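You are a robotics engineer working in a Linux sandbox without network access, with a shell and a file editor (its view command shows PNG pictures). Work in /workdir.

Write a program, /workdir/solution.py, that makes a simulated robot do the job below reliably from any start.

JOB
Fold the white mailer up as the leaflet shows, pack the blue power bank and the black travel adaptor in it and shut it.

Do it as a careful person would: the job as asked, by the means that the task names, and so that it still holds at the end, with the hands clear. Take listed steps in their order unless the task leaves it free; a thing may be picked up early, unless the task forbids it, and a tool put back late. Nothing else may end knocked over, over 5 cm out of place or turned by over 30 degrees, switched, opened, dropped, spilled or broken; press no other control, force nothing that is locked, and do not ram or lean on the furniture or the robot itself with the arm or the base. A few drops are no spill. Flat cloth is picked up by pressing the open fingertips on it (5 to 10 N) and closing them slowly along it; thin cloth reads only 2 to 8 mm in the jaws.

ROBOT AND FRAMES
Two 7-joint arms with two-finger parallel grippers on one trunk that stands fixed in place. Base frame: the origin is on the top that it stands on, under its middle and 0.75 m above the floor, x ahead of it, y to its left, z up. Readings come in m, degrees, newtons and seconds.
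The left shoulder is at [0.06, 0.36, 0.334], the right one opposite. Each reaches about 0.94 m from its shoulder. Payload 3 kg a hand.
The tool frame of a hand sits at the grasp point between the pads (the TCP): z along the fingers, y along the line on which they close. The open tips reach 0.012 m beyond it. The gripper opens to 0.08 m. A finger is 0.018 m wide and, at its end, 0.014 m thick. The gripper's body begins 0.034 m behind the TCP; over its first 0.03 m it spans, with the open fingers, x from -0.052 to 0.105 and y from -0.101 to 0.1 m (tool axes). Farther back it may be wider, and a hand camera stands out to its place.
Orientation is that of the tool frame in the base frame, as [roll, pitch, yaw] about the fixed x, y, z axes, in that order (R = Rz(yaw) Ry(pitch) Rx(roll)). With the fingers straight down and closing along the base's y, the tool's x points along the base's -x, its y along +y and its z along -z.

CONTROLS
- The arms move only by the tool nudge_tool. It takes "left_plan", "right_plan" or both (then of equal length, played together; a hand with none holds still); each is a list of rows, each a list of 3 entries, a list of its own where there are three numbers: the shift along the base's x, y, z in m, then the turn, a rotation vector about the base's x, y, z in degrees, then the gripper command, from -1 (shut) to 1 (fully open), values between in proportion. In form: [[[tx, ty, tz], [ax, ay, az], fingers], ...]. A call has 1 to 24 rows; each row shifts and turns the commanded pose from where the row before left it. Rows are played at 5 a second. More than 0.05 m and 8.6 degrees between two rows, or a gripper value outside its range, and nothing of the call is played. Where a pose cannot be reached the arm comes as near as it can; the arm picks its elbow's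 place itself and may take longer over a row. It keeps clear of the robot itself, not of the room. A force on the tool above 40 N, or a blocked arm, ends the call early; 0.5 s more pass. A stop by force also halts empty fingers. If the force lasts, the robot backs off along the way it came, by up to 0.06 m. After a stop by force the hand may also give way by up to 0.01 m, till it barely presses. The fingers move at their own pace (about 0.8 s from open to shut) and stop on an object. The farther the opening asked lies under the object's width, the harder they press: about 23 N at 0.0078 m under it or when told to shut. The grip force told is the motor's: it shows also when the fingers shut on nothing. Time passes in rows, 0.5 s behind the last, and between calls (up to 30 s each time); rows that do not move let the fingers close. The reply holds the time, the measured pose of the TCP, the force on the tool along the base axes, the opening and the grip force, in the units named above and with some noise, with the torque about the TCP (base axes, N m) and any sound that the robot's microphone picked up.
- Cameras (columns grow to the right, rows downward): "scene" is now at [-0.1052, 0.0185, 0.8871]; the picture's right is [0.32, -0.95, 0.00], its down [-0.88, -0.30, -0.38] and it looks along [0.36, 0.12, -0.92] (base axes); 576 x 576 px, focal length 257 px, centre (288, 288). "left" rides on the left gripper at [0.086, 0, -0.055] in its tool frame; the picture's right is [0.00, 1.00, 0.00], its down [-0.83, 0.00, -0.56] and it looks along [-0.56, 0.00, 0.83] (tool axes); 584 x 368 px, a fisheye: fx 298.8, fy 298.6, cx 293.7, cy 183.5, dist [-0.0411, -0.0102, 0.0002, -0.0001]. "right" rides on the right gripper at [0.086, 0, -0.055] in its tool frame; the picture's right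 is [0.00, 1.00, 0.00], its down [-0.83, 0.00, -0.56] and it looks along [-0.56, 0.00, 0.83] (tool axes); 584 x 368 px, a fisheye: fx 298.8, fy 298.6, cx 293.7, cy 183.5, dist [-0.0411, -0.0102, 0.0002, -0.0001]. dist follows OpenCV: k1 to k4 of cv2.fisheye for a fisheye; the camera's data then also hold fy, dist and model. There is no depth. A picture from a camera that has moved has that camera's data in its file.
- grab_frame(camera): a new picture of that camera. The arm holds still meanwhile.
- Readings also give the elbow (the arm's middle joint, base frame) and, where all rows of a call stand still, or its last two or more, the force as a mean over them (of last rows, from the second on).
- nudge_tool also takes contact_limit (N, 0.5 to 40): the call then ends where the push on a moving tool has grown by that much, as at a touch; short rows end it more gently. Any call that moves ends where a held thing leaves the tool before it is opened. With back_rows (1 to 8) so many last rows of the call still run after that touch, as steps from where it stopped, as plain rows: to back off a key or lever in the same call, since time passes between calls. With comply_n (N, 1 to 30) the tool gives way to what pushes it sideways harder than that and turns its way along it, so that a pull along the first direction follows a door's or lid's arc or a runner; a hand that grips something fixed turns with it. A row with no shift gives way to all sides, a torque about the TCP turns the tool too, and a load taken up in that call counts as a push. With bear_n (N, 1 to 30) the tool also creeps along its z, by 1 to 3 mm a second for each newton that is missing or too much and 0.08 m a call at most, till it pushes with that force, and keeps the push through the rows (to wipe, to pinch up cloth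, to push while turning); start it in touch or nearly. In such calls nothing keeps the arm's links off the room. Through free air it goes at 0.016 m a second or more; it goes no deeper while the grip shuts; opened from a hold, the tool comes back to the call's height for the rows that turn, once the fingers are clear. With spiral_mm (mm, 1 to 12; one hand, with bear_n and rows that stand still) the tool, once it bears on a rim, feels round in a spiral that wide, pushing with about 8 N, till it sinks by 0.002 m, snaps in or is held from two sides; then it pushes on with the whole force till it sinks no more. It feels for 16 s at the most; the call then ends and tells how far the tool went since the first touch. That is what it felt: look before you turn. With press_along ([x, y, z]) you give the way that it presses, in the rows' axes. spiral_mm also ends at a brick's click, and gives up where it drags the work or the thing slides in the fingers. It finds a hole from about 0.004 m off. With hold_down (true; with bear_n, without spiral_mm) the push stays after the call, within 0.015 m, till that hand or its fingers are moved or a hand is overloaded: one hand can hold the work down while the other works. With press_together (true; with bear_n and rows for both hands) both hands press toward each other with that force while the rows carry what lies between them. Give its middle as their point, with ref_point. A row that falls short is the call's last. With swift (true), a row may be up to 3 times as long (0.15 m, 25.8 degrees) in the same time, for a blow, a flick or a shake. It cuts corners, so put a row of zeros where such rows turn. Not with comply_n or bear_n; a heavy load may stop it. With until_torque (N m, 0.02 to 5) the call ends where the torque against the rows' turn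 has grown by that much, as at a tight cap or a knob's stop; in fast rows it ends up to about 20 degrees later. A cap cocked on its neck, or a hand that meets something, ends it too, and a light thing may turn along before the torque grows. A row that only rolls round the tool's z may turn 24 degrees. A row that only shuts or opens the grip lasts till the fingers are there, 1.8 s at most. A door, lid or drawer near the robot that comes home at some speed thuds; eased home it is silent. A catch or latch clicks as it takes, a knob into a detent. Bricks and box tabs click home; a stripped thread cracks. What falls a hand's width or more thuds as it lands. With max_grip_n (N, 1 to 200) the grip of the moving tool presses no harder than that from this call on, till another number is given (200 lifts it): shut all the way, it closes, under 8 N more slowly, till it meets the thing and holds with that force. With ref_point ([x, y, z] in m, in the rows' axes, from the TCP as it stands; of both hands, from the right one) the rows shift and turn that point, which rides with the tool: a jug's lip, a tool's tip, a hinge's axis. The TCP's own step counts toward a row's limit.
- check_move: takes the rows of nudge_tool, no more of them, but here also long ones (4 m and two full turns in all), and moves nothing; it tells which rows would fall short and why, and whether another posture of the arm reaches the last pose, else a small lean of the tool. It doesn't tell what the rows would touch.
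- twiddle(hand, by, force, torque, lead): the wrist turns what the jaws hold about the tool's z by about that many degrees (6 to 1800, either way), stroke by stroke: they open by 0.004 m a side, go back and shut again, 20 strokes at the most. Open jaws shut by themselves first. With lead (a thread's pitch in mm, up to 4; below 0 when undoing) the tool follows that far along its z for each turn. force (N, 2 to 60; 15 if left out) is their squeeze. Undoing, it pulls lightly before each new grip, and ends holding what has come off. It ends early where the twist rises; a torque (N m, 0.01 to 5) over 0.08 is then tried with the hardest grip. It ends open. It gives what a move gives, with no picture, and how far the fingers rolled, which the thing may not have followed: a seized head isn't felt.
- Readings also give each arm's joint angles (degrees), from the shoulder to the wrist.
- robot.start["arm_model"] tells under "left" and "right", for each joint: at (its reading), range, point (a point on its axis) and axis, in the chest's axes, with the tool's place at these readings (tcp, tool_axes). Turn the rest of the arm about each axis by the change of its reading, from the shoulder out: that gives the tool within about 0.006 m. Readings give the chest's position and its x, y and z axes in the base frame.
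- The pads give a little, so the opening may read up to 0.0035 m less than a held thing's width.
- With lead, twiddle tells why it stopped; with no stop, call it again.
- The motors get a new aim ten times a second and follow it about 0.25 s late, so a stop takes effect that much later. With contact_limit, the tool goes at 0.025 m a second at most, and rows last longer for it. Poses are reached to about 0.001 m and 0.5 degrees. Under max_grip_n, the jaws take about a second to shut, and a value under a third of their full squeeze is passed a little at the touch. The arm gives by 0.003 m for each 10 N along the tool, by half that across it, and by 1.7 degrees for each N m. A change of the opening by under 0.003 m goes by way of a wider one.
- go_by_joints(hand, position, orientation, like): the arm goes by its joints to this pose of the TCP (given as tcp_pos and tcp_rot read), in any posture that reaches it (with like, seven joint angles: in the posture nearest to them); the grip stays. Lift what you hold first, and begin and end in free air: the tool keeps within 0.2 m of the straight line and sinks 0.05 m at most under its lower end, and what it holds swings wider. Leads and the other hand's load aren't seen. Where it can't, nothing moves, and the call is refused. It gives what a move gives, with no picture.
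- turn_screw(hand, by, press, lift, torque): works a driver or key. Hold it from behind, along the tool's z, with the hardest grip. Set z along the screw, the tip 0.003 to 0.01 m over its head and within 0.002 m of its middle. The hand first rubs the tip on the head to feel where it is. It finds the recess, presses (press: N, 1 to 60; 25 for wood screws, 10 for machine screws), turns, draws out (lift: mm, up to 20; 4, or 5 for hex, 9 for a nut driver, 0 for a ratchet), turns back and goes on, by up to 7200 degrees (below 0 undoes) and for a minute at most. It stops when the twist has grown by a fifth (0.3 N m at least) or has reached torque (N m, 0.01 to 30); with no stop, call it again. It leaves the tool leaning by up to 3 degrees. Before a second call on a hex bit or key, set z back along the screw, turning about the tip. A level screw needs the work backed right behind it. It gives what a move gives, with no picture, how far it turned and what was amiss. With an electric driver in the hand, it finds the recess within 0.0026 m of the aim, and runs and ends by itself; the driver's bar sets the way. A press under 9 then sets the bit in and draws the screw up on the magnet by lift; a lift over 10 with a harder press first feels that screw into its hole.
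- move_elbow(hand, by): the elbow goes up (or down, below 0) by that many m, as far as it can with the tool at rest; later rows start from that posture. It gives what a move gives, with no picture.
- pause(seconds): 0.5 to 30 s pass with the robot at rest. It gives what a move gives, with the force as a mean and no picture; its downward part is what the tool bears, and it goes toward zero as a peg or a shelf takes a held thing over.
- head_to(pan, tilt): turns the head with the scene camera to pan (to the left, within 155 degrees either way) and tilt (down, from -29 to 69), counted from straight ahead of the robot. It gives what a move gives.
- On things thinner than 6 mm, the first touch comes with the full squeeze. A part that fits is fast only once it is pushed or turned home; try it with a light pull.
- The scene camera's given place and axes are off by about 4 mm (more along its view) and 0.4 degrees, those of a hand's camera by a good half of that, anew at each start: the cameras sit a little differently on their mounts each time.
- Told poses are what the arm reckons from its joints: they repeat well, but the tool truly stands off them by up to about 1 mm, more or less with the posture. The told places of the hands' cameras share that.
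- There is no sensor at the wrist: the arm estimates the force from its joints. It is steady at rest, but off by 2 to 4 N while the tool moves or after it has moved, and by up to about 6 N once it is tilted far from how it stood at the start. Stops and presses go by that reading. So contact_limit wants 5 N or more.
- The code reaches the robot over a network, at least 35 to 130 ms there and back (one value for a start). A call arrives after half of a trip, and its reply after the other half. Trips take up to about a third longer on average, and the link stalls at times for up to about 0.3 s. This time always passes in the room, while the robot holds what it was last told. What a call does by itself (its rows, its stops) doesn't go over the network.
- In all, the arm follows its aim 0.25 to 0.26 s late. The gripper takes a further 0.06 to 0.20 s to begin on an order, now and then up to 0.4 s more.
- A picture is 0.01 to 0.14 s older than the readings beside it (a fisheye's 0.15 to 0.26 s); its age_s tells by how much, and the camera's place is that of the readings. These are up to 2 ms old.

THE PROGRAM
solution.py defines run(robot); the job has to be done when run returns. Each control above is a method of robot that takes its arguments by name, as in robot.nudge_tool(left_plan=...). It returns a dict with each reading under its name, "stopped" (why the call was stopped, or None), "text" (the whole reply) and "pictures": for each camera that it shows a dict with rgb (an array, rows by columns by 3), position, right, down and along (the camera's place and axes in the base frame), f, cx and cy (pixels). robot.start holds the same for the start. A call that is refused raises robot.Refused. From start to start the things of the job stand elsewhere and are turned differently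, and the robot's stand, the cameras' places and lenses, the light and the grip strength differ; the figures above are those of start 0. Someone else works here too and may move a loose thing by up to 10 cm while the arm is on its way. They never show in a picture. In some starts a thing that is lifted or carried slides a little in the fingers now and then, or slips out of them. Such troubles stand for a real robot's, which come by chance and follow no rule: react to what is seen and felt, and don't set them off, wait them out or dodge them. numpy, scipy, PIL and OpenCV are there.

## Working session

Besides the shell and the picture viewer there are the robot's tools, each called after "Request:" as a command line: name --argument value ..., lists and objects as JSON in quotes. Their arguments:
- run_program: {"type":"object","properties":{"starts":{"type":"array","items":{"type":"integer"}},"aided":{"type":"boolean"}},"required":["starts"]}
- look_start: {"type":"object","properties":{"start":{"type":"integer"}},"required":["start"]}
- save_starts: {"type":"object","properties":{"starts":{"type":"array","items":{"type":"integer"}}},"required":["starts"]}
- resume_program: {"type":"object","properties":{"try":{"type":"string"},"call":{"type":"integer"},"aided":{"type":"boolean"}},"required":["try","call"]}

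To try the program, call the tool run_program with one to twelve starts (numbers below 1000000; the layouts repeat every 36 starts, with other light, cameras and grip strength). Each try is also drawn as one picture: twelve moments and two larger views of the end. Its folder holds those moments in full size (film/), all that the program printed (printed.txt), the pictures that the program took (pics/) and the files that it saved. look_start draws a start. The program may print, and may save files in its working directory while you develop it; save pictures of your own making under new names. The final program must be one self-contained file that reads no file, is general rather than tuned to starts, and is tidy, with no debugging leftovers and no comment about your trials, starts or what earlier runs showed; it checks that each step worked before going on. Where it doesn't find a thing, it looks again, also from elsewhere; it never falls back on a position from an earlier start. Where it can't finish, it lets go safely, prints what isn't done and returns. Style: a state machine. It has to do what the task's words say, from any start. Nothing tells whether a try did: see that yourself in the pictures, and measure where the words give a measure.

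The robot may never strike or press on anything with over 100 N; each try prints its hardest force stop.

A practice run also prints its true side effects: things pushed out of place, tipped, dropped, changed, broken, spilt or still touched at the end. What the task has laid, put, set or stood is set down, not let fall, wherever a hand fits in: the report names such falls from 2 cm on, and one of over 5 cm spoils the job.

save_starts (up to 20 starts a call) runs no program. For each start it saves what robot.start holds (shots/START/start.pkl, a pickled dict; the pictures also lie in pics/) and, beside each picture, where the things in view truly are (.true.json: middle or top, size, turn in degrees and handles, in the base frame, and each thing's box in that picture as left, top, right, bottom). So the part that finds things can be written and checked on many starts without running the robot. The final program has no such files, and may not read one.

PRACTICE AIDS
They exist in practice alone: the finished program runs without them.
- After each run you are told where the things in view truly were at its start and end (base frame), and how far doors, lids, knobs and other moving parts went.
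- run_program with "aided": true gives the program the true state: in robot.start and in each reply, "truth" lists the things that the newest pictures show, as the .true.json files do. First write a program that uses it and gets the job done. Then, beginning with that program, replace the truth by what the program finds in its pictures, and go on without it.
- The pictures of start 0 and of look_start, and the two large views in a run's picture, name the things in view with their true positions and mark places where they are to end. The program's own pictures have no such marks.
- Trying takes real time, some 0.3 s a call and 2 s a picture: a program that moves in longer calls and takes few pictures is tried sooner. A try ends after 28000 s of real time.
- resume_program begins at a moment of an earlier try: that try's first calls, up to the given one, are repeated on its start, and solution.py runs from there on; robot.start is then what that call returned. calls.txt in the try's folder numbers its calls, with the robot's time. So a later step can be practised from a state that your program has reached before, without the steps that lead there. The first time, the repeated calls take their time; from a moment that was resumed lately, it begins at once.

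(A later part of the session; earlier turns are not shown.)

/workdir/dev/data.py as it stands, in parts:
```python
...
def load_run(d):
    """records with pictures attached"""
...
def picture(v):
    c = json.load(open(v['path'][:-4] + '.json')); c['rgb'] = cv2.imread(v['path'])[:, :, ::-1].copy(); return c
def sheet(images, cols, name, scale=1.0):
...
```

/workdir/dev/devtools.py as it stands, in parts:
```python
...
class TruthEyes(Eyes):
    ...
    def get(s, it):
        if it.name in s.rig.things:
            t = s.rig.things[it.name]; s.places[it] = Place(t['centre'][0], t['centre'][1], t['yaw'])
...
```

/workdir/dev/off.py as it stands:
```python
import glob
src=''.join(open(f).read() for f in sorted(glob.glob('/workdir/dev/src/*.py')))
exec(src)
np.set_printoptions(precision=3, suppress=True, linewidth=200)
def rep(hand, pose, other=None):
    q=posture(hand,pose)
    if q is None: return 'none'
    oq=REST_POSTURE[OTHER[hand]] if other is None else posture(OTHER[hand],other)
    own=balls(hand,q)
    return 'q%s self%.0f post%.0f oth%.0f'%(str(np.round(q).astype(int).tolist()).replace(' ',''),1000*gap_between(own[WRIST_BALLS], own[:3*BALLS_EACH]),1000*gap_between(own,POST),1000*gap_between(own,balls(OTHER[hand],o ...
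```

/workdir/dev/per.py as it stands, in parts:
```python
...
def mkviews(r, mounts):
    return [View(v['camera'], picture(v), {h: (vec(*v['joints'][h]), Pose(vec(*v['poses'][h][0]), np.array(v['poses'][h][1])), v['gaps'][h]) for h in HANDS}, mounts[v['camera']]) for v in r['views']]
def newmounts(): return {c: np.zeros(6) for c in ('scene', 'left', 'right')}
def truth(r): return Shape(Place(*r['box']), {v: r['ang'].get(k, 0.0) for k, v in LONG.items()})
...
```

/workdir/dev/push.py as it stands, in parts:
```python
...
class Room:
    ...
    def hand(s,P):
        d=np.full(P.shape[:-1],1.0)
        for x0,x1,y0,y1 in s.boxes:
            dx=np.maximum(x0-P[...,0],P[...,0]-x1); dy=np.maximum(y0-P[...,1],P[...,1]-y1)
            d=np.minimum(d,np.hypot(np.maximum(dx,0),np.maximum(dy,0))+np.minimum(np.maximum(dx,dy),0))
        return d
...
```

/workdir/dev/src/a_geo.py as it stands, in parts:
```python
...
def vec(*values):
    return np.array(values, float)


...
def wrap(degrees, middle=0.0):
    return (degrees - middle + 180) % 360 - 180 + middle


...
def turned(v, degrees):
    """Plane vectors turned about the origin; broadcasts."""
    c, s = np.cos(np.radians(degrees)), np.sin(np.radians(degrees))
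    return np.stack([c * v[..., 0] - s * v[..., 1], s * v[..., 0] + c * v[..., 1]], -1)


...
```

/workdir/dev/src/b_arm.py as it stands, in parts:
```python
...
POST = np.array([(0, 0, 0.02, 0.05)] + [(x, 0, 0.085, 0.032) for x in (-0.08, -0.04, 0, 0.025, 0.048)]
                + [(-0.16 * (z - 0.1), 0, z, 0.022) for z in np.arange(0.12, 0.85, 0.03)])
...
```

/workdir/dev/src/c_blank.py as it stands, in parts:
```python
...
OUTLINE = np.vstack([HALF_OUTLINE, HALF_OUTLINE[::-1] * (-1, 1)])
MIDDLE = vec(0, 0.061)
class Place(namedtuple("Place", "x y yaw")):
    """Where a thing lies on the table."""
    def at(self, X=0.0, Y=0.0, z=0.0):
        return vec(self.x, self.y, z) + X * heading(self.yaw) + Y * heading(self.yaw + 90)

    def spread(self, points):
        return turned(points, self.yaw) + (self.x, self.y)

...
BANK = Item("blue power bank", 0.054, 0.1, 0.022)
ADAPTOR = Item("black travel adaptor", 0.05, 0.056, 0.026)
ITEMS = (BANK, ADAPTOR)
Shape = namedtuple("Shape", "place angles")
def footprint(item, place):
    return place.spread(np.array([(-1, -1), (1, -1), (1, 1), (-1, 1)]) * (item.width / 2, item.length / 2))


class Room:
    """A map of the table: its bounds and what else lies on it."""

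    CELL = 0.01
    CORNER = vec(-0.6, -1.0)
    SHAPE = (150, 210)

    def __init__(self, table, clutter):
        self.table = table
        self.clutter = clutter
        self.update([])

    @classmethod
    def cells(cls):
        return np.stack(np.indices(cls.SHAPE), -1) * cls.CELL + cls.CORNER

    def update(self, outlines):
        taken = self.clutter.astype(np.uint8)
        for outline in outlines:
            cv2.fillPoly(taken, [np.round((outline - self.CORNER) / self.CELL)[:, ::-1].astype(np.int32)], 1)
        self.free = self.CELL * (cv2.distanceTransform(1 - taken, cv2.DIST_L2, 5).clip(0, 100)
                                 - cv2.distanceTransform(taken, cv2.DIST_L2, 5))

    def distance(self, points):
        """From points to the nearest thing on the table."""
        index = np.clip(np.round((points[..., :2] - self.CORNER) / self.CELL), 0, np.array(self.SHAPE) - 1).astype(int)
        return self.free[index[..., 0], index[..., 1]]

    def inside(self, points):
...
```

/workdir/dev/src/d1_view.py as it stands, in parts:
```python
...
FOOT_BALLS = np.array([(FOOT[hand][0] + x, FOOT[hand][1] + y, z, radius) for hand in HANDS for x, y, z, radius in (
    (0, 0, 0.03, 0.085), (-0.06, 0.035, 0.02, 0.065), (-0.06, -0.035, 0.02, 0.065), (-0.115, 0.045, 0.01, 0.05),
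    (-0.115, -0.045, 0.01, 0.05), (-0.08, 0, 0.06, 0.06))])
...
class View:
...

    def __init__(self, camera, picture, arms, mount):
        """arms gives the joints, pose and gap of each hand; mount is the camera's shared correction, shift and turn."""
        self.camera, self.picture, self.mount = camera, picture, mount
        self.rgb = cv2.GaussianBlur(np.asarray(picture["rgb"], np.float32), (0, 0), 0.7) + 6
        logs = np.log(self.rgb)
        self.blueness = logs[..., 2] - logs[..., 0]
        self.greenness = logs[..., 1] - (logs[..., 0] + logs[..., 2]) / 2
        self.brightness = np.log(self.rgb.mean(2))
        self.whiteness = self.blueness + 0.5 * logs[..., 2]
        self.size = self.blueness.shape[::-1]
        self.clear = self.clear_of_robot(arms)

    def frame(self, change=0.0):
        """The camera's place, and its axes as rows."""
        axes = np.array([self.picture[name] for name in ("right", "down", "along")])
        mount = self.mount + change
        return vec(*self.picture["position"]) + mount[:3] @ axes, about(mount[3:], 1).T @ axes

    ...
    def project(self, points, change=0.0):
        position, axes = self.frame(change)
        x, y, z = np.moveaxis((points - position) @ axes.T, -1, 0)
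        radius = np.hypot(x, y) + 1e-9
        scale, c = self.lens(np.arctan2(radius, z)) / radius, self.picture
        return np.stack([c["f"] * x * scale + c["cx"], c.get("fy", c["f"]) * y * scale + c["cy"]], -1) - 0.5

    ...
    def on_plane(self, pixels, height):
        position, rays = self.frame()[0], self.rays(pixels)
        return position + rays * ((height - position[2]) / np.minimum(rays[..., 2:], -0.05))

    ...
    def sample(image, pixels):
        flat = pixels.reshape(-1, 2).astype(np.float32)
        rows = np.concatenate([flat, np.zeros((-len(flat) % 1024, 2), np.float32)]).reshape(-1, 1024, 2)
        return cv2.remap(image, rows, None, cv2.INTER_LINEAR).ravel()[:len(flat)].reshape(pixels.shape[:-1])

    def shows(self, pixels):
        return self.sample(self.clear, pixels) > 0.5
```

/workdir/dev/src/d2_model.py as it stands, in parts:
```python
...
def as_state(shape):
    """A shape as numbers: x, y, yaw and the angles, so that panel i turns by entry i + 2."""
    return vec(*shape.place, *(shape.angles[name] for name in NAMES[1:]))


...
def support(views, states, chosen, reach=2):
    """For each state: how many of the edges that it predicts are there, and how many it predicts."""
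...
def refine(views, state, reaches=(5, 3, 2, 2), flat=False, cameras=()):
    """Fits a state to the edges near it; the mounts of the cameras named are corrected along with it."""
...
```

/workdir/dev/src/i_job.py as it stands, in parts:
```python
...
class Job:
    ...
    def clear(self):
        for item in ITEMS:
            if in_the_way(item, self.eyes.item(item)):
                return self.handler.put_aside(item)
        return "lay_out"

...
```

```bash
cd /workdir; cat > tmp/t1.py <<'E'
exec(open('/workdir/dev/per.py').read())
ims=[]
for st in (16,3):
    R=load_run('runs/067_start%d'%st); r=R[0]
    print([ (x['kind'],len(x['views'])) for x in R])
    V=mkviews(r,newmounts())
    for v in V:
        im=(np.array(v.picture['rgb'])*(0.5+0.5*v.clear[...,None])).astype(np.uint8)
        if v.camera=='scene': im=cv2.resize(im,(368,368))
        ims.append(im)
sheet(ims[:9],3,'a',0.9)
E
python3 tmp/t1.py; ls shots | wc -l; ls shots | head -50 | tr '\n' ' '
```

```text
[('room', 9), ('item', 1), ('item', 1), ('blank', 1), ('blank', 1), ('blank', 1), ('blank', 1), ('blank', 1), ('blank', 1), ('blank', 1), ('blank', 1), ('blank', 1), ('blank', 1), ('blank', 1), ('blank', 1), ('blank', 1), ('blank', 1), ('blank', 1), ('blank', 1), ('blank', 1), ('blank', 1), ('blank', 1), ('mounts', 7), ('shape', 3), ('confirm', 1), ('shape', 3), ('shape', 3), ('confirm', 1), ('shape', 3), ('confirm', 1), ('shape', 3), ('confirm', 1), ('shape', 3), ('confirm', 1), ('shape', 3), ('confirm', 1), ('shape', 3), ('confirm', 1)]
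[('room', 9), ('item', 1), ('item', 1), ('item', 1), ('item', 1), ('item', 1), ('item', 1), ('item', 1), ('item', 1)]
36
0 1 10 11 12 13 14 15 16 17 18 19 2 20 21 22 23 24 25 26 27 28 29 3 30 31 32 33 34 35 4 5 6 7 8 9 
```

View /workdir/tmp/a.png

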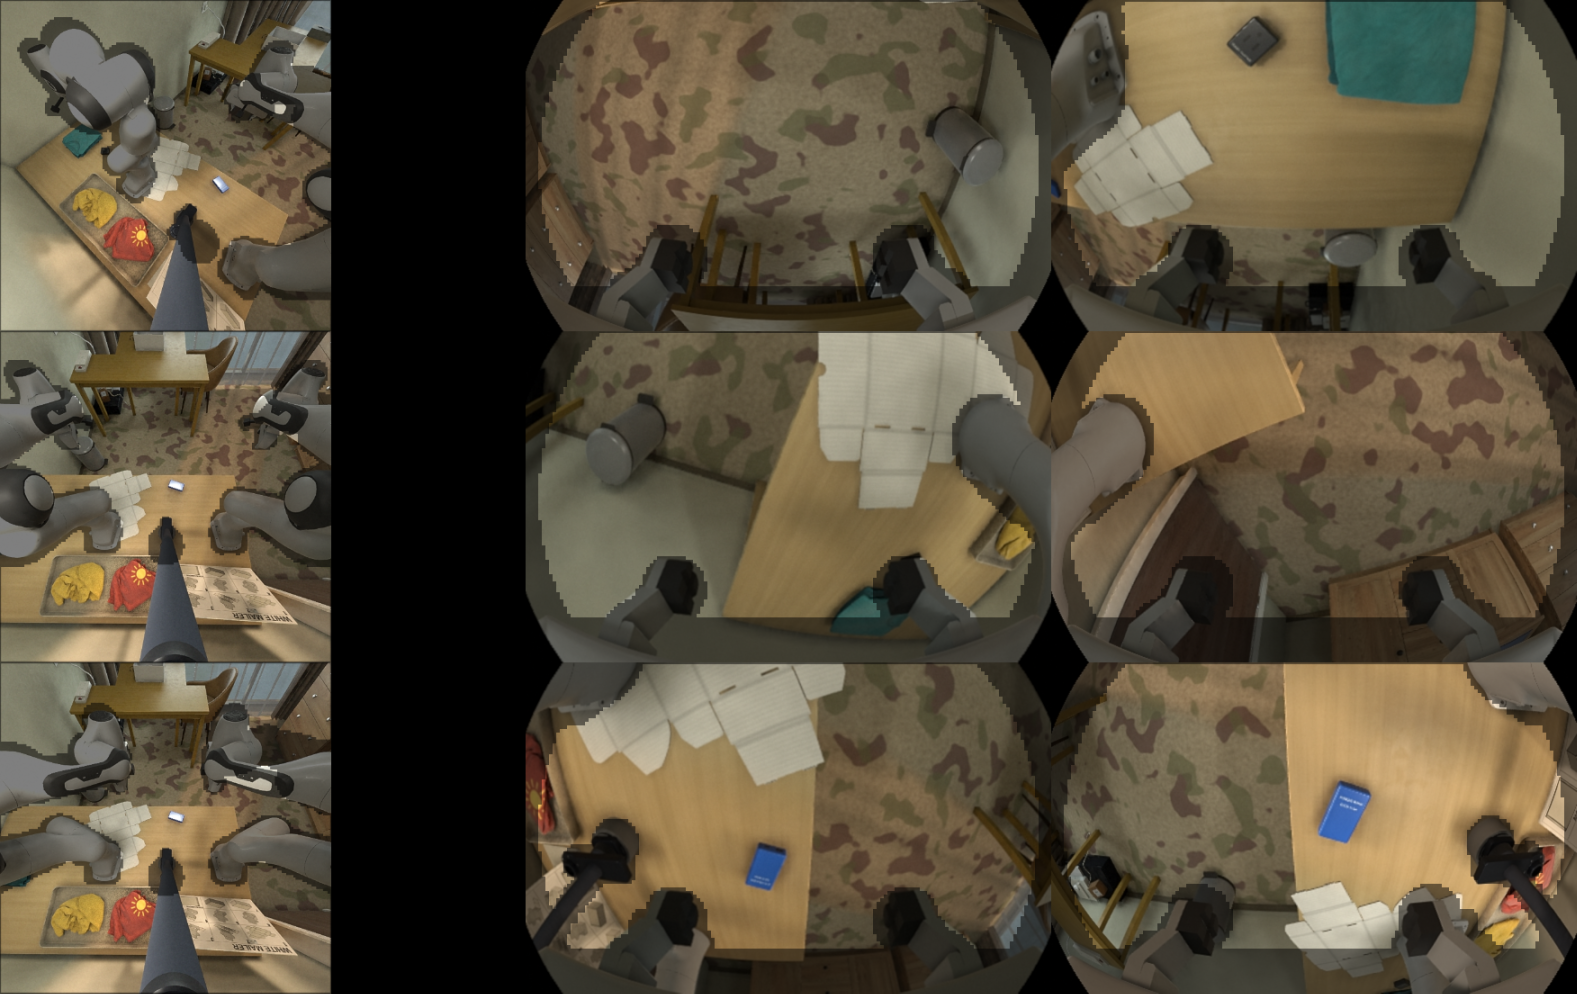

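```bash
cd /workdir; cat > tmp/t2.py <<'E'
exec(open('/workdir/dev/per.py').read())
ims=[]
def wood_colour(views):
    P=Room.cells(); P=np.dstack([P,P[...,0]*0]); mid=P[(P[...,0]>-0.08)&(P[...,0]<0.33)&(P[...,1]>-0.33)&(P[...,1]<0.55)]
    rows=[]
    for v in views:
        px=v.project(mid); px=px[v.shows(px)]
        rows.append(np.stack([v.sample(m,px) for m in (v.blueness,v.greenness,v.brightness)],-1))
    rows=np.vstack(rows); b=np.percentile(rows[:,0],30)
    return np.median(rows[np.abs(rows[:,0]-b)<0.1],0)
for st in (0,1,3,16,19,24,26,29):
    R=load_run('runs/067_start%d'%st); r=R[0]
    V=mkviews(r,newmounts())
    ref={c:wood_colour([v for v in V if v.camera==c]) for c in ('scene','left','right')}
    print(st,ref)
    P=Room.cells(); P=np.dstack([P,P[...,0]*0]); vote=np.zeros(Room.SHAPE); tot=np.zeros(Room.SHAPE); col=np.zeros(Room.SHAPE+(3,))
    for v in V:
        px=v.project(P); ok=v.shows(px); off=v.frame()[0]-P; d=np.linalg.norm(off,axis=-1)
        w=ok*(off[...,2]/d)/d**2*(off[...,2]/d>0.35)
        f=np.stack([v.sample(m,px) for m in (v.blueness,v.greenness,v.brightness)],-1)-ref[v.camera]
        wood=(np.abs(f[...,0])<0.2)&(np.abs(f[...,1])<0.06)&(f[...,2]>-0.35)
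        vote+=w*wood; tot+=w; col+=w[...,None]*np.stack([v.sample(v.rgb[...,k].copy(),px) for k in range(3)],-1)
    a=col/np.maximum(tot,1e-9)[...,None]; b=np.dstack([255*vote/np.maximum(tot,1e-9)]*3); b[tot==0]=(0,0,120)
    ims+= [a[::-1,::-1],b[::-1,::-1]]
sheet(ims,4,'a',1.9)
E
python3 tmp/t2.py
```

```text
Traceback (most recent call last):
  File "/workdir/tmp/t2.py", line 14, in <module>
    ref={c:wood_colour([v for v in V if v.camera==c]) for c in ('scene','left','right')}
           ~~~~~~~~~~~^^^^^^^^^^^^^^^^^^^^^^^^^^^^^^^
  File "/workdir/tmp/t2.py", line 8, in wood_colour
    rows.append(np.stack([v.sample(m,px) for m in (v.blueness,v.greenness,v.brightness)],-1))
                          ~~~~~~~~^^^^^^
  File "<string>", line 653, in sample
cv2.error: OpenCV(4.12.0) /io/opencv/modules/imgproc/src/imgwarp.cpp:1703: error: (-215:Assertion failed) !_map1.empty() in function 'remap'
```

View /workdir/tmp/a.png

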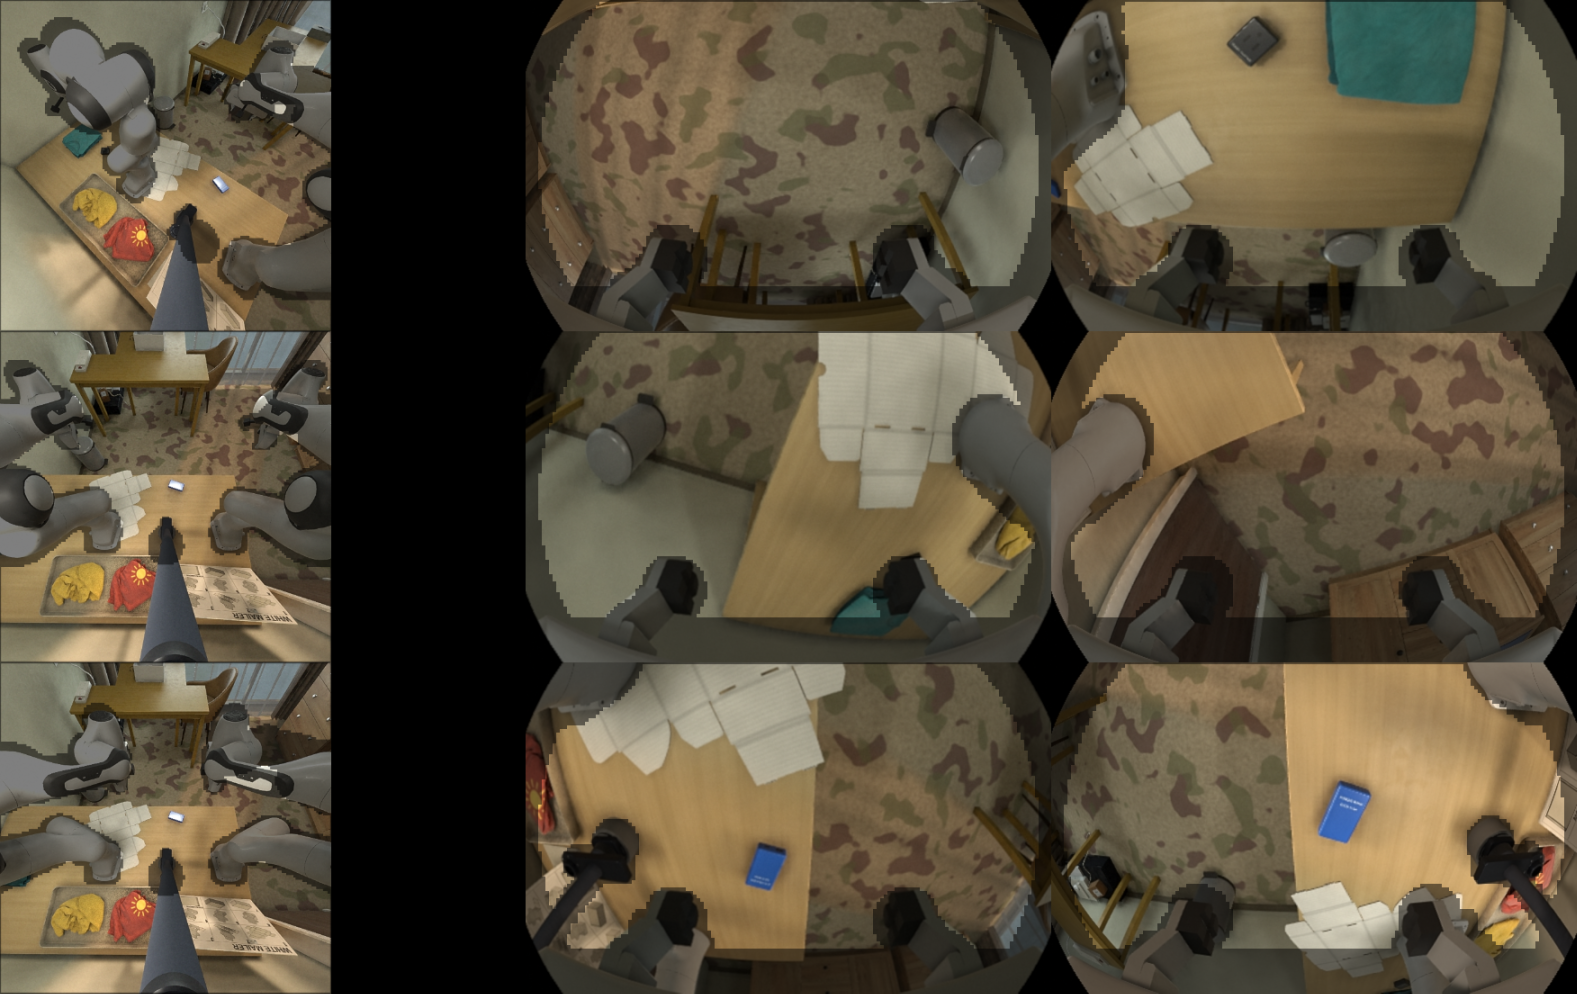

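```bash
cd /workdir; sed -i 's/np.zeros((-len(flat) % 1024, 2), np.float32)/np.zeros((1024 - len(flat) % 1024, 2), np.float32)/' dev/src/d1_view.py; python3 tmp/t2.py
```

```text
0 {'scene': array([-0.407,  0.077,  4.904], dtype=float32), 'left': array([-0.501,  0.086,  4.886], dtype=float32), 'right': array([-0.452,  0.073,  4.935], dtype=float32)}
1 {'scene': array([-0.539,  0.127,  4.872], dtype=float32), 'left': array([-0.569,  0.105,  4.858], dtype=float32), 'right': array([-0.48 ,  0.093,  4.95 ], dtype=float32)}
3 {'scene': array([-0.477,  0.087,  4.608], dtype=float32), 'left': array([-0.556,  0.077,  4.658], dtype=float32), 'right': array([-0.556,  0.072,  4.625], dtype=float32)}
16 {'scene': array([-0.583,  0.098,  4.964], dtype=float32), 'left': array([-0.651,  0.117,  4.833], dtype=float32), 'right': array([-0.587,  0.097,  5.018], dtype=float32)}
19 {'scene': array([-0.324,  0.082,  4.669], dtype=float32), 'left': array([-0.396,  0.086,  4.582], dtype=float32), 'right': array([-0.349,  0.077,  4.584], dtype=float32)}
24 {'scene': array([-0.607,  0.12 ,  4.893], dtype=float32), 'left': array([-0.577,  0.117,  4.92 ], dtype=float32), 'right': array([-0.604,  0.111,  4.92 ], dtype=float32)}
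26 {'scene': array([-0.486,  0.078,  4.803], dtype=float32), 'left': array([-0.509,  0.082,  4.777], dtype=float32), 'right': array([-0.448,  0.091,  4.796], dtype=float32)}
29 {'scene': array([-0.49 ,  0.083,  4.745], dtype=float32), 'left': array([-0.531,  0.093,  4.762], dtype=float32), 'right': array([-0.503,  0.094,  4.757], dtype=float32)}
```

View /workdir/tmp/a.png

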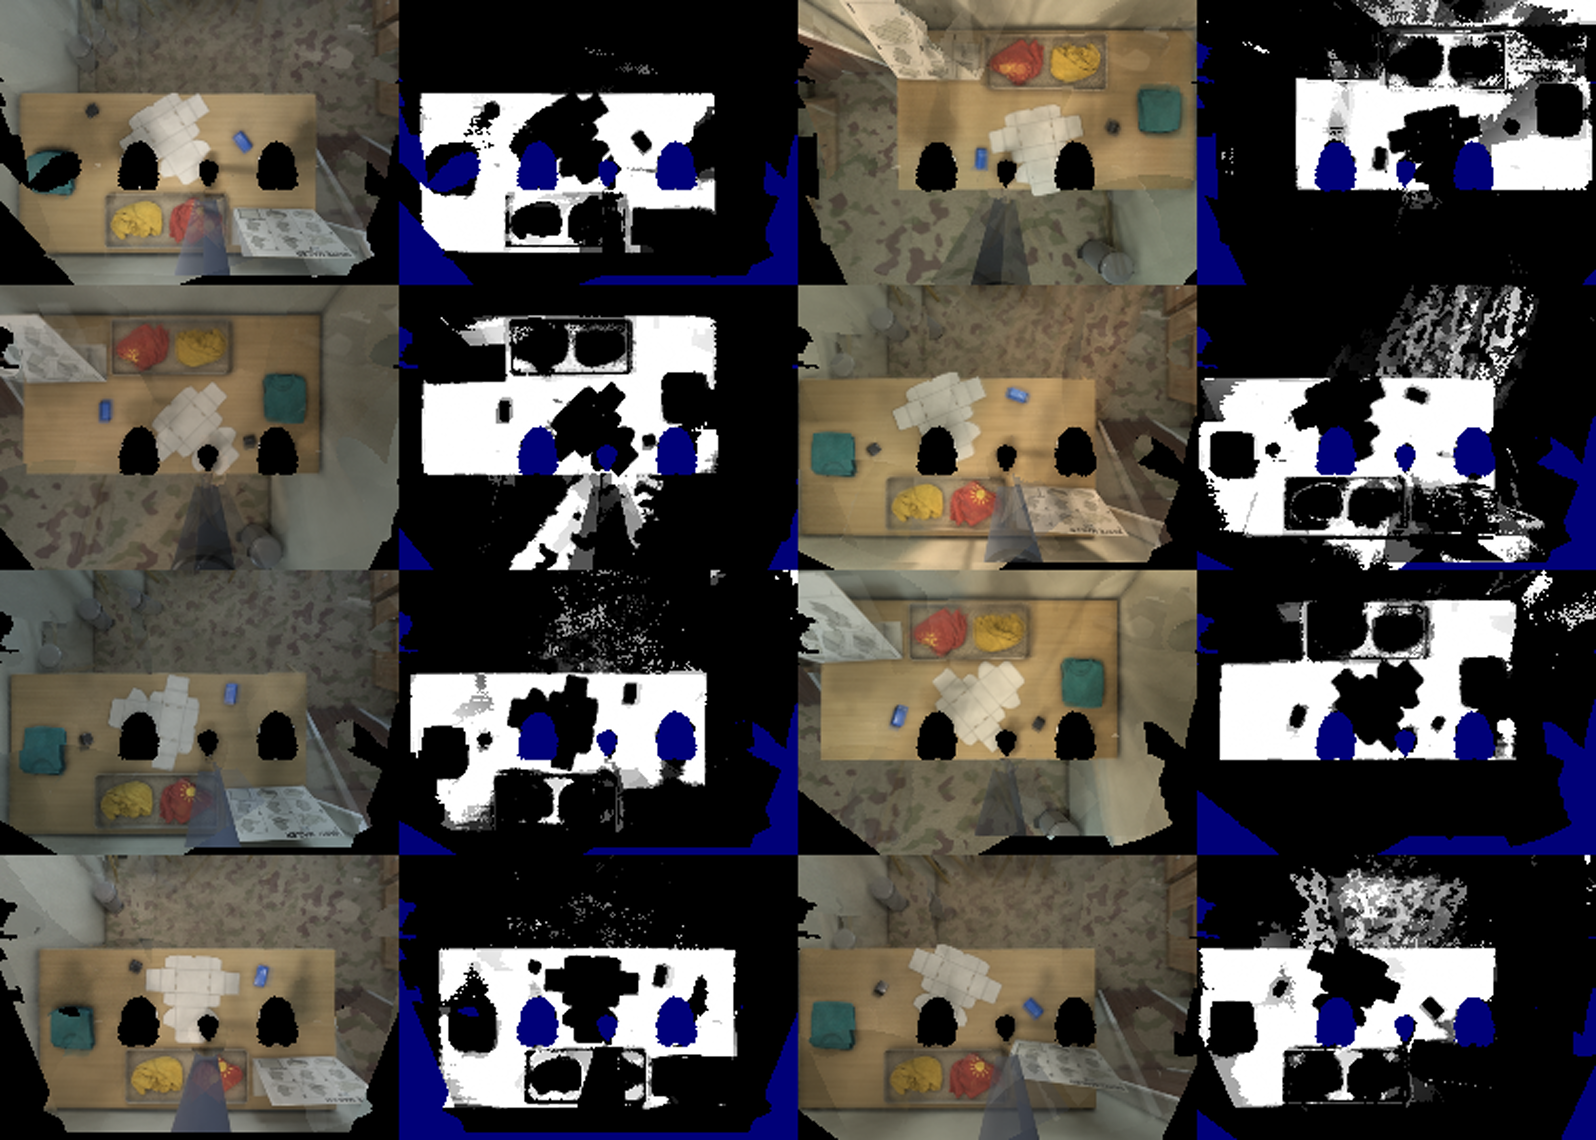

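```bash
cd /workdir; cat > tmp/t3.py <<'E'
exec(open('/workdir/dev/per.py').read())
ims=[]
for st in (0,1,3,16,19,24,26,29):
    R=load_run('runs/067_start%d'%st); n={BANK.name:0,ADAPTOR.name:0}
    for r in R:
        if r['kind']!='item' or n[r['item']]>=2: continue
        n[r['item']]+=1
        t=r['things'][r['item']]; v=mkviews(r,newmounts())[0]; c=v.project(vec(*t['centre'])); c=np.clip(c,80,np.array(v.size)-80).astype(int)
        ims.append(v.picture['rgb'][c[1]-80:c[1]+80,c[0]-80:c[0]+80])
print(t)
sheet(ims,8,'a',1.2)
E
python3 tmp/t3.py
```

```text
{'name': 'blue power bank', 'centre': [0.152, -0.05, 0.011], 'size': [0.054, 0.1, 0.022], 'yaw': 132.0, 'tilt': 0, 'foot_top_z': [0.0, 0.022]}
```

View /workdir/tmp/a.png

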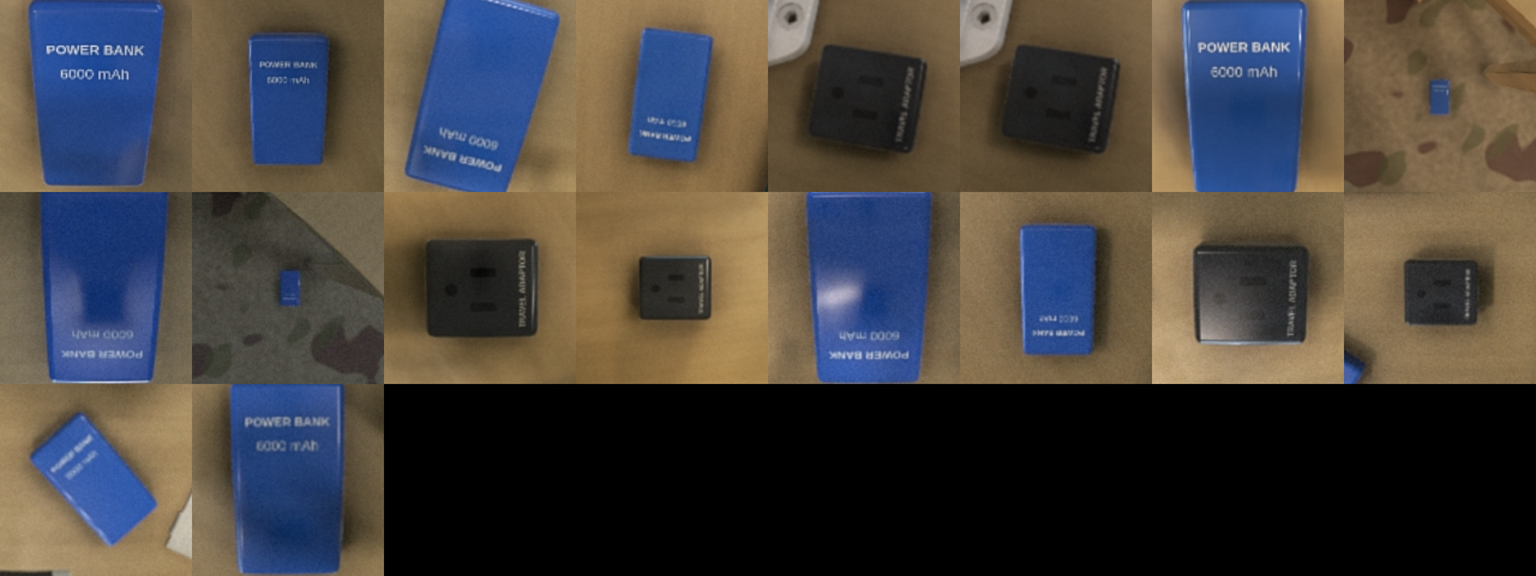

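```bash
cd /workdir; cat > dev/src/d3_find.py <<'E'


# ---------------------------------------------------------------------------- finding things on the table

TABLE_SIZE = vec(0.84, 1.55)
COMPASS = turned(vec(1, 0), np.arange(0, 360, 15))


def disc(radius):
    return cv2.getStructuringElement(cv2.MORPH_ELLIPSE, (2 * radius + 1, 2 * radius + 1))


def grown(mask, radius):
    return cv2.dilate(mask.astype(np.uint8), disc(radius)) > 0


def wood_colour(views):
    """Blueness, greenness and brightness of the table top, as these pictures show it."""
    points = np.array([(x, y, 0) for x in np.arange(-0.08, 0.33, 0.01) for y in np.arange(-0.33, 0.55, 0.01)])
    colours = []
    for view in views:
        pixels = view.project(points)
        colours.append(view.colours(pixels[view.shows(pixels)]))
    colours = np.vstack(colours)
    return np.median(colours[np.abs(colours[:, 0] - np.percentile(colours[:, 0], 30)) < 0.1], 0)


def top_view(views):
    """The colours on the map's cells, against that of the wood, and which cells are seen."""
    cells = np.dstack([Room.cells(), np.zeros(Room.SHAPE)])
    colours, weights = 0, 0
    for view in views:
        pixels, offsets = view.project(cells), view.frame()[0] - cells
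        distance = np.linalg.norm(offsets, axis=-1)
        weight = view.shows(pixels) * (offsets[..., 2] > 0.35 * distance) * offsets[..., 2] / distance ** 3
        colours, weights = colours + weight[..., None] * (view.colours(pixels) - view.wood), weights + weight
    return (colours / np.maximum(weights, 1e-9)[..., None]).astype(np.float32), weights > 0


def find_table(colours, seen):
    """The bounds of the rectangle that has wood just inside its border and none just outside."""
    woodiness = np.exp(-(np.minimum(colours / (0.25, 0.07, 0.35), (9, 9, 0)) ** 2).sum(-1)).astype(np.float32)
    woodiness = np.pad((woodiness - 0.5) * seen, 40)
    rows, columns = np.round(TABLE_SIZE / Room.CELL).astype(int)
    border = np.pad(np.pad(np.zeros((rows - 6, columns - 6)), 3, constant_values=1), 3, constant_values=-1)
    scores = cv2.matchTemplate(woodiness.astype(np.float32), border.astype(np.float32), cv2.TM_CCORR)
    index = np.moveaxis(np.indices(scores.shape), 0, -1)
    corners = Room.CORNER + (index + 3 - 40 - 0.5) * Room.CELL
    scores[~((corners < (0, -0.38)) & (corners + TABLE_SIZE > (0.2, 0.38))).all(-1)] = -np.inf
    x, y = corners[np.unravel_index(scores.argmax(), scores.shape)]
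    return x, x + TABLE_SIZE[0], y, y + TABLE_SIZE[1]


def find_clutter(colours, seen, room, known):
    """The cells with other things on them: those of a strong colour, and the less clear ones next to these."""
    on_table = (room.inside(Room.cells()) > 0.012) & ~known
    blue, green, bright = np.moveaxis(colours, -1, 0)
    strong = on_table & seen & ((np.abs(blue) > 0.33) | (np.abs(green) > 0.1) | (bright < -0.8))
    strong = cv2.morphologyEx(strong.astype(np.uint8), cv2.MORPH_OPEN, disc(2))
    weak = on_table & grown(strong, 7) & (~seen | (np.abs(blue) > 0.14) | (np.abs(green) > 0.05) | (bright < -0.28))
    return cv2.morphologyEx(weak.astype(np.uint8), cv2.MORPH_CLOSE, disc(4)) > 0


def find_blank(views):
    """The flat blank's place and the share of its edges that are seen there."""
    colours, seen = top_view(views)
    card = np.clip(np.minimum((colours[..., 0] - 0.17) / 0.1, (colours[..., 2] + 0.35) / 0.1), -1, 1) * seen
    guesses = []
    for yaw in range(0, 360, 4):
        inside = np.zeros((71, 71), np.uint8)
        corners = turned(OUTLINE - MIDDLE, yaw) / Room.CELL + 35
        cv2.fillPoly(inside, [np.round(16 * corners[:, ::-1]).astype(np.int32)], 1, shift=4)
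        scores = cv2.filter2D(card, -1, 3 * inside.astype(np.float32) - 2 * grown(inside, 2), borderType=cv2.BORDER_CONSTANT)
        middle = Room.cells()[np.unravel_index(scores.argmax(), scores.shape)]
        guesses.append((scores.max(), *(middle - turned(MIDDLE, yaw)), yaw))
    fits = []
    for _, *place in sorted(guesses)[-4:]:
        state = refine(views, as_state(Shape(place, FLAT)), (9, 7, 5, 3, 2, 2), flat=True)
        found, due = support(views, state[None], np.flatnonzero(RIMS.cut))
        fits.append((found[0] / (due[0] + 10), Place(state[0], state[1], wrap(state[2]))))
    return max(fits)[::-1]


def item_masks(view, item):
    """The pixels that have an item's colour, for a few guesses at how it is lit."""
    blue, green, bright = view.blueness - view.wood[0], view.greenness - view.wood[1], view.brightness - view.wood[2]
    if item == BANK:
        return [(blue > limit) & (green < 0.15) for limit in (0.7, 0.95)]
    return [(blue > 0.18) & (blue < 0.85) & (green < 0.04) & (bright < limit) for limit in (-0.35, -0.6, -0.85, -1.1)]


def blobs(view, mask):
    """The outlines of a mask's patches."""
    mask = cv2.morphologyEx((mask & (view.clear > 0)).astype(np.uint8), cv2.MORPH_OPEN, disc(1))
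    outlines = cv2.findContours(cv2.morphologyEx(mask, cv2.MORPH_CLOSE, disc(2)), cv2.RETR_EXTERNAL, cv2.CHAIN_APPROX_NONE)[0]
    return [outline[:, 0].astype(np.float32) for outline in outlines if len(outline) > 25]


def fit_item(view, item, outline):
    """The place of an item that gives this outline, and by how many m the two differ."""
    top = view.on_plane(outline, item.height)[:, :2]
    eye = view.frame()[0]
    reach = (top @ COMPASS.T).max(0) + 0.0008
    yaws = np.arange(0, 180, 0.5)
    corners = turned(footprint(item, Place(0, 0, 0))[None], yaws[:, None])
    middle = np.tile(top.mean(0), (len(yaws), 1))
    for _ in range(6):
        upper = middle[:, None] + corners
        both = np.concatenate([upper, upper + (eye[:2] - upper) * item.height / eye[2]], 1)
        errors = reach - (both @ COMPASS.T).max(1)
        middle += 2 * errors @ COMPASS / len(COMPASS)
    misfit = np.sqrt(errors.var(1) + 0.5 * errors.mean(1) ** 2)
    return Place(*middle[misfit.argmin()], yaws[misfit.argmin()]), misfit.min()


def find_item(item, views, room):
    """Where an item lies on the table, or None."""
    fits = []
    for view in views:
        for outline in (outline for mask in item_masks(view, item) for outline in blobs(view, mask)):
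            top = view.on_plane(outline, item.height)
            area = cv2.contourArea(cv2.convexHull(top[:, :2].astype(np.float32))) / (item.width * item.length)
            cut_off = (view.sample(cv2.erode(view.clear, disc(2)), outline) < 0.5).mean()
            if 0.7 < area < 2.2 and cut_off < 0.15 and room.inside(top.mean(0)) > -0.01 and not room.littered(top.mean(0)):
                place, misfit = fit_item(view, item, outline)
                fits.append((misfit + 0.002 * np.linalg.norm(place.at() - view.frame()[0]) + 0.01 * cut_off, place))
    misfit, place = min(fits, default=(math.inf, None))
    return place if misfit < 0.005 else None
E
python3 - <<'E'
import re
p='/workdir/dev/src/d1_view.py'; s=open(p).read()
s=s.replace('''    def __init__(self, camera, picture, arms, mount):
        """arms gives the joints, pose and gap of each hand; mount is the camera's shared correction, shift and turn."""
        self.camera, self.picture, self.mount = camera, picture, mount
''','''    def __init__(self, camera, picture, arms, mount, wood):
        """arms gives the joints, pose and gap of each hand.

        All views of a camera share mount, the shift and turn that correct its told place, and wood, the table's colour.
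        """
        self.camera, self.picture, self.mount, self.wood = camera, picture, mount, wood
''')
s=s.replace('''    def shows(self, pixels):''','''    def colours(self, pixels):
        return np.stack([self.sample(image, pixels) for image in (self.blueness, self.greenness, self.brightness)], -1)

    def shows(self, pixels):''')
open(p,'w').write(s)
p='/workdir/dev/src/c_blank.py'; s=open(p).read()
s=s.replace('''    CORNER = vec(-0.6, -1.0)
    SHAPE = (150, 210)''','''    CORNER = vec(-0.6, -1.2)
    SHAPE = (150, 240)''')
s=s.replace('''    def distance(self, points):
        """From points to the nearest thing on the table."""
        index = np.clip(np.round((points[..., :2] - self.CORNER) / self.CELL), 0, np.array(self.SHAPE) - 1).astype(int)
        return self.free[index[..., 0], index[..., 1]]
''','''    def index(self, points):
        index = np.clip(np.round((points[..., :2] - self.CORNER) / self.CELL), 0, np.array(self.SHAPE) - 1).astype(int)
        return index[..., 0], index[..., 1]

    def distance(self, points):
        """From points to the nearest thing on the table."""
        return self.free[self.index(points)]

    def littered(self, point):
        return self.clutter[self.index(point)]
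''')
open(p,'w').write(s)
p='/workdir/dev/per.py'; s=open(p).read()
s=s.replace("mounts[v['camera']])","mounts[v['camera']], mounts['w'+v['camera']])").replace("return {c: np.zeros(6) for c in ('scene', 'left', 'right')}","return {**{c: np.zeros(6) for c in ('scene', 'left', 'right')}, **{'w'+c: np.zeros(3) for c in ('scene', 'left', 'right')}}")
s+='''
def setwood(V):
    for c in ('scene','left','right'):
        W=[v for v in V if v.camera==c]; W[0].wood[:]=wood_colour(W)
'''
open(p,'w').write(s)
E
cat > tmp/t4.py <<'E'
exec(open('/workdir/dev/per.py').read())
ims=[]
for st in (0,1,3,16,19,24,26,29):
    R=load_run('runs/067_start%d'%st); r=R[0]; M=newmounts(); t0=time.time()
    V=mkviews(r,M); setwood(V)
    col,seen=top_view(V); table=find_table(col,seen); room=Room(table,np.zeros(Room.SHAPE,bool))
    place,share=find_blank(V); pl={it:find_item(it,V,room) for it in ITEMS}
    room.update([place.spread(OUTLINE)]+[footprint(it,p) for it,p in pl.items() if p])
    P=Room.cells(); known=(room.free<0.03)|(np.linalg.norm(P[...,None,:]-np.vstack([FOOT_BALLS,POST[:1]])[:,:2],axis=-1)-np.vstack([FOOT_BALLS,POST[:1]])[:,3]<0.02).any(-1)
    cl=find_clutter(col,seen,room,known); room=Room(table,cl)
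    b=r['box']; print(st,np.round(table,3),'blank %.2f'%share,np.round([1000*(place.x-b[0]),1000*(place.y-b[1]),wrap(place.yaw-b[2])],1),'%.1fs'%(time.time()-t0))
    def err(it,p,r):
        t=r['things'].get(it.name)
        return None if p is None or t is None else np.round([1000*(p.x-t['centre'][0]),1000*(p.y-t['centre'][1]),wrap(2*(p.yaw-t['yaw']))/2],1).tolist()
    print('   ',[err(it,pl[it],r) for it in ITEMS])
    print('   ',[err(it,find_item(it,mkviews(x,M),room),x) for x in R if x['kind']=='item' for it in ITEMS if it.name==x['item']][:5])
    E=[]
    for x in R:
        if x['kind']=='blank':
            p,sh=find_blank(mkviews(x,M)); b=x['box']; E.append((sh,1000*(p.x-b[0]),1000*(p.y-b[1]),wrap(p.yaw-b[2])))
    if E: print('    blank',np.round(np.min(E,0),1),np.round(np.max(E,0),1))
    a=np.clip(128+col[...,::-1]*(150,500,200),0,255)*seen[...,None]; ins=room.inside(P)>0
    a[ins&~cv2.erode(ins.astype(np.uint8),disc(1)).astype(bool)]=(255,0,0); a[cl&~cv2.erode(cl.astype(np.uint8),disc(1)).astype(bool)]=(255,255,255)
    ims.append(a[::-1,::-1])
sheet(ims,3,'a',2.2)
E
python3 tmp/t4.py
```

```text
0 [-0.435  0.405 -0.565  0.985] blank 0.94 [ 0.9  2.6 -0.4] 1.2s
    [[0.2, -0.6, 0.0], [1.5, 3.6, 1.0]]
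    [[0.4, 1.3, -0.5], [1.4, 1.5, 0.0]]
    blank [ 0.8 -1.3  3.3 -0.1] [0.9 0.5 5.1 0.4]
1 [-0.105  0.735 -0.975  0.575] blank 0.95 [-1.4  3.2 -0.4] 1.5s
    [[0.2, -3.3, -1.5], None]
    [[-1.1, -1.3, 0.0], [-2.9, 1.0, -0.5]]
    blank [    0.2  -274.  -1105.1  -128.4] [ 0.9 -3.5  4.   0.4]
3 [-0.105  0.735 -0.575  0.975] blank 0.97 [ 0.7  0.3 -0.3] 1.7s
    [[-1.3, 1.9, 1.5], None]
    [None, None, None, None, None]
16 [-0.425  0.415 -0.475  1.075] blank 0.94 [ 0.5 -1.   0.4] 1.7s
    [[2.9, 3.0, -1.0], [-2.8, 3.7, -1.0]]
    [[2.4, 0.7, 0.0], None]
    blank [  0.8   2.5 -12.6  -0.6] [ 0.9  5.4 -7.6 -0.1]
19 [-0.485  0.355 -0.515  1.035] blank 0.93 [-2.5  0.7 -0.3] 1.6s
    [[-2.5, -4.6, 1.5], [0.9, 0.2, 0.0]]
    [[-1.3, 2.6, -0.5], None]
    blank [ 0.8 -5.3  2.9 -0.4] [ 0.9 -4.2  4.4 -0.1]
24 [-0.105  0.735 -0.575  0.975] blank 0.92 [-0.4  2.4 -0.1] 1.5s
    [[1.3, -0.6, 0.5], None]
    [[-1.5, -1.3, -1.0], [-1.7, 1.5, 0.0]]
    blank [ 0.8 -1.4  4.5  0. ] [0.9 0.  6.2 0.4]
26 [-0.435  0.405 -0.665  0.885] blank 0.96 [ 0.3 -1.4 -0.2] 1.7s
    [None, [-1.7, 1.1, 0.0]]
    [None, [0.0, 0.5, 0.0], [0.7, 0.8, -1.0], [1.0, 0.6, -1.5]]
    blank [ 0.9 -4.  -2.5 -0.3] [ 0.9 -2.5 -1.   0. ]
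29 [-0.435  0.405 -0.465  1.085] blank 0.95 [-0.7 -2.2 -0.3] 1.5s
    [[0.6, -1.2, 0.0], None]
    [[-1.0, -2.2, 0.0], [-0.8, -1.7, 0.0], None]
    blank [ 0.8 -2.  -3.4 -0.2] [ 0.9  0.2 -1.2  0.4]
```

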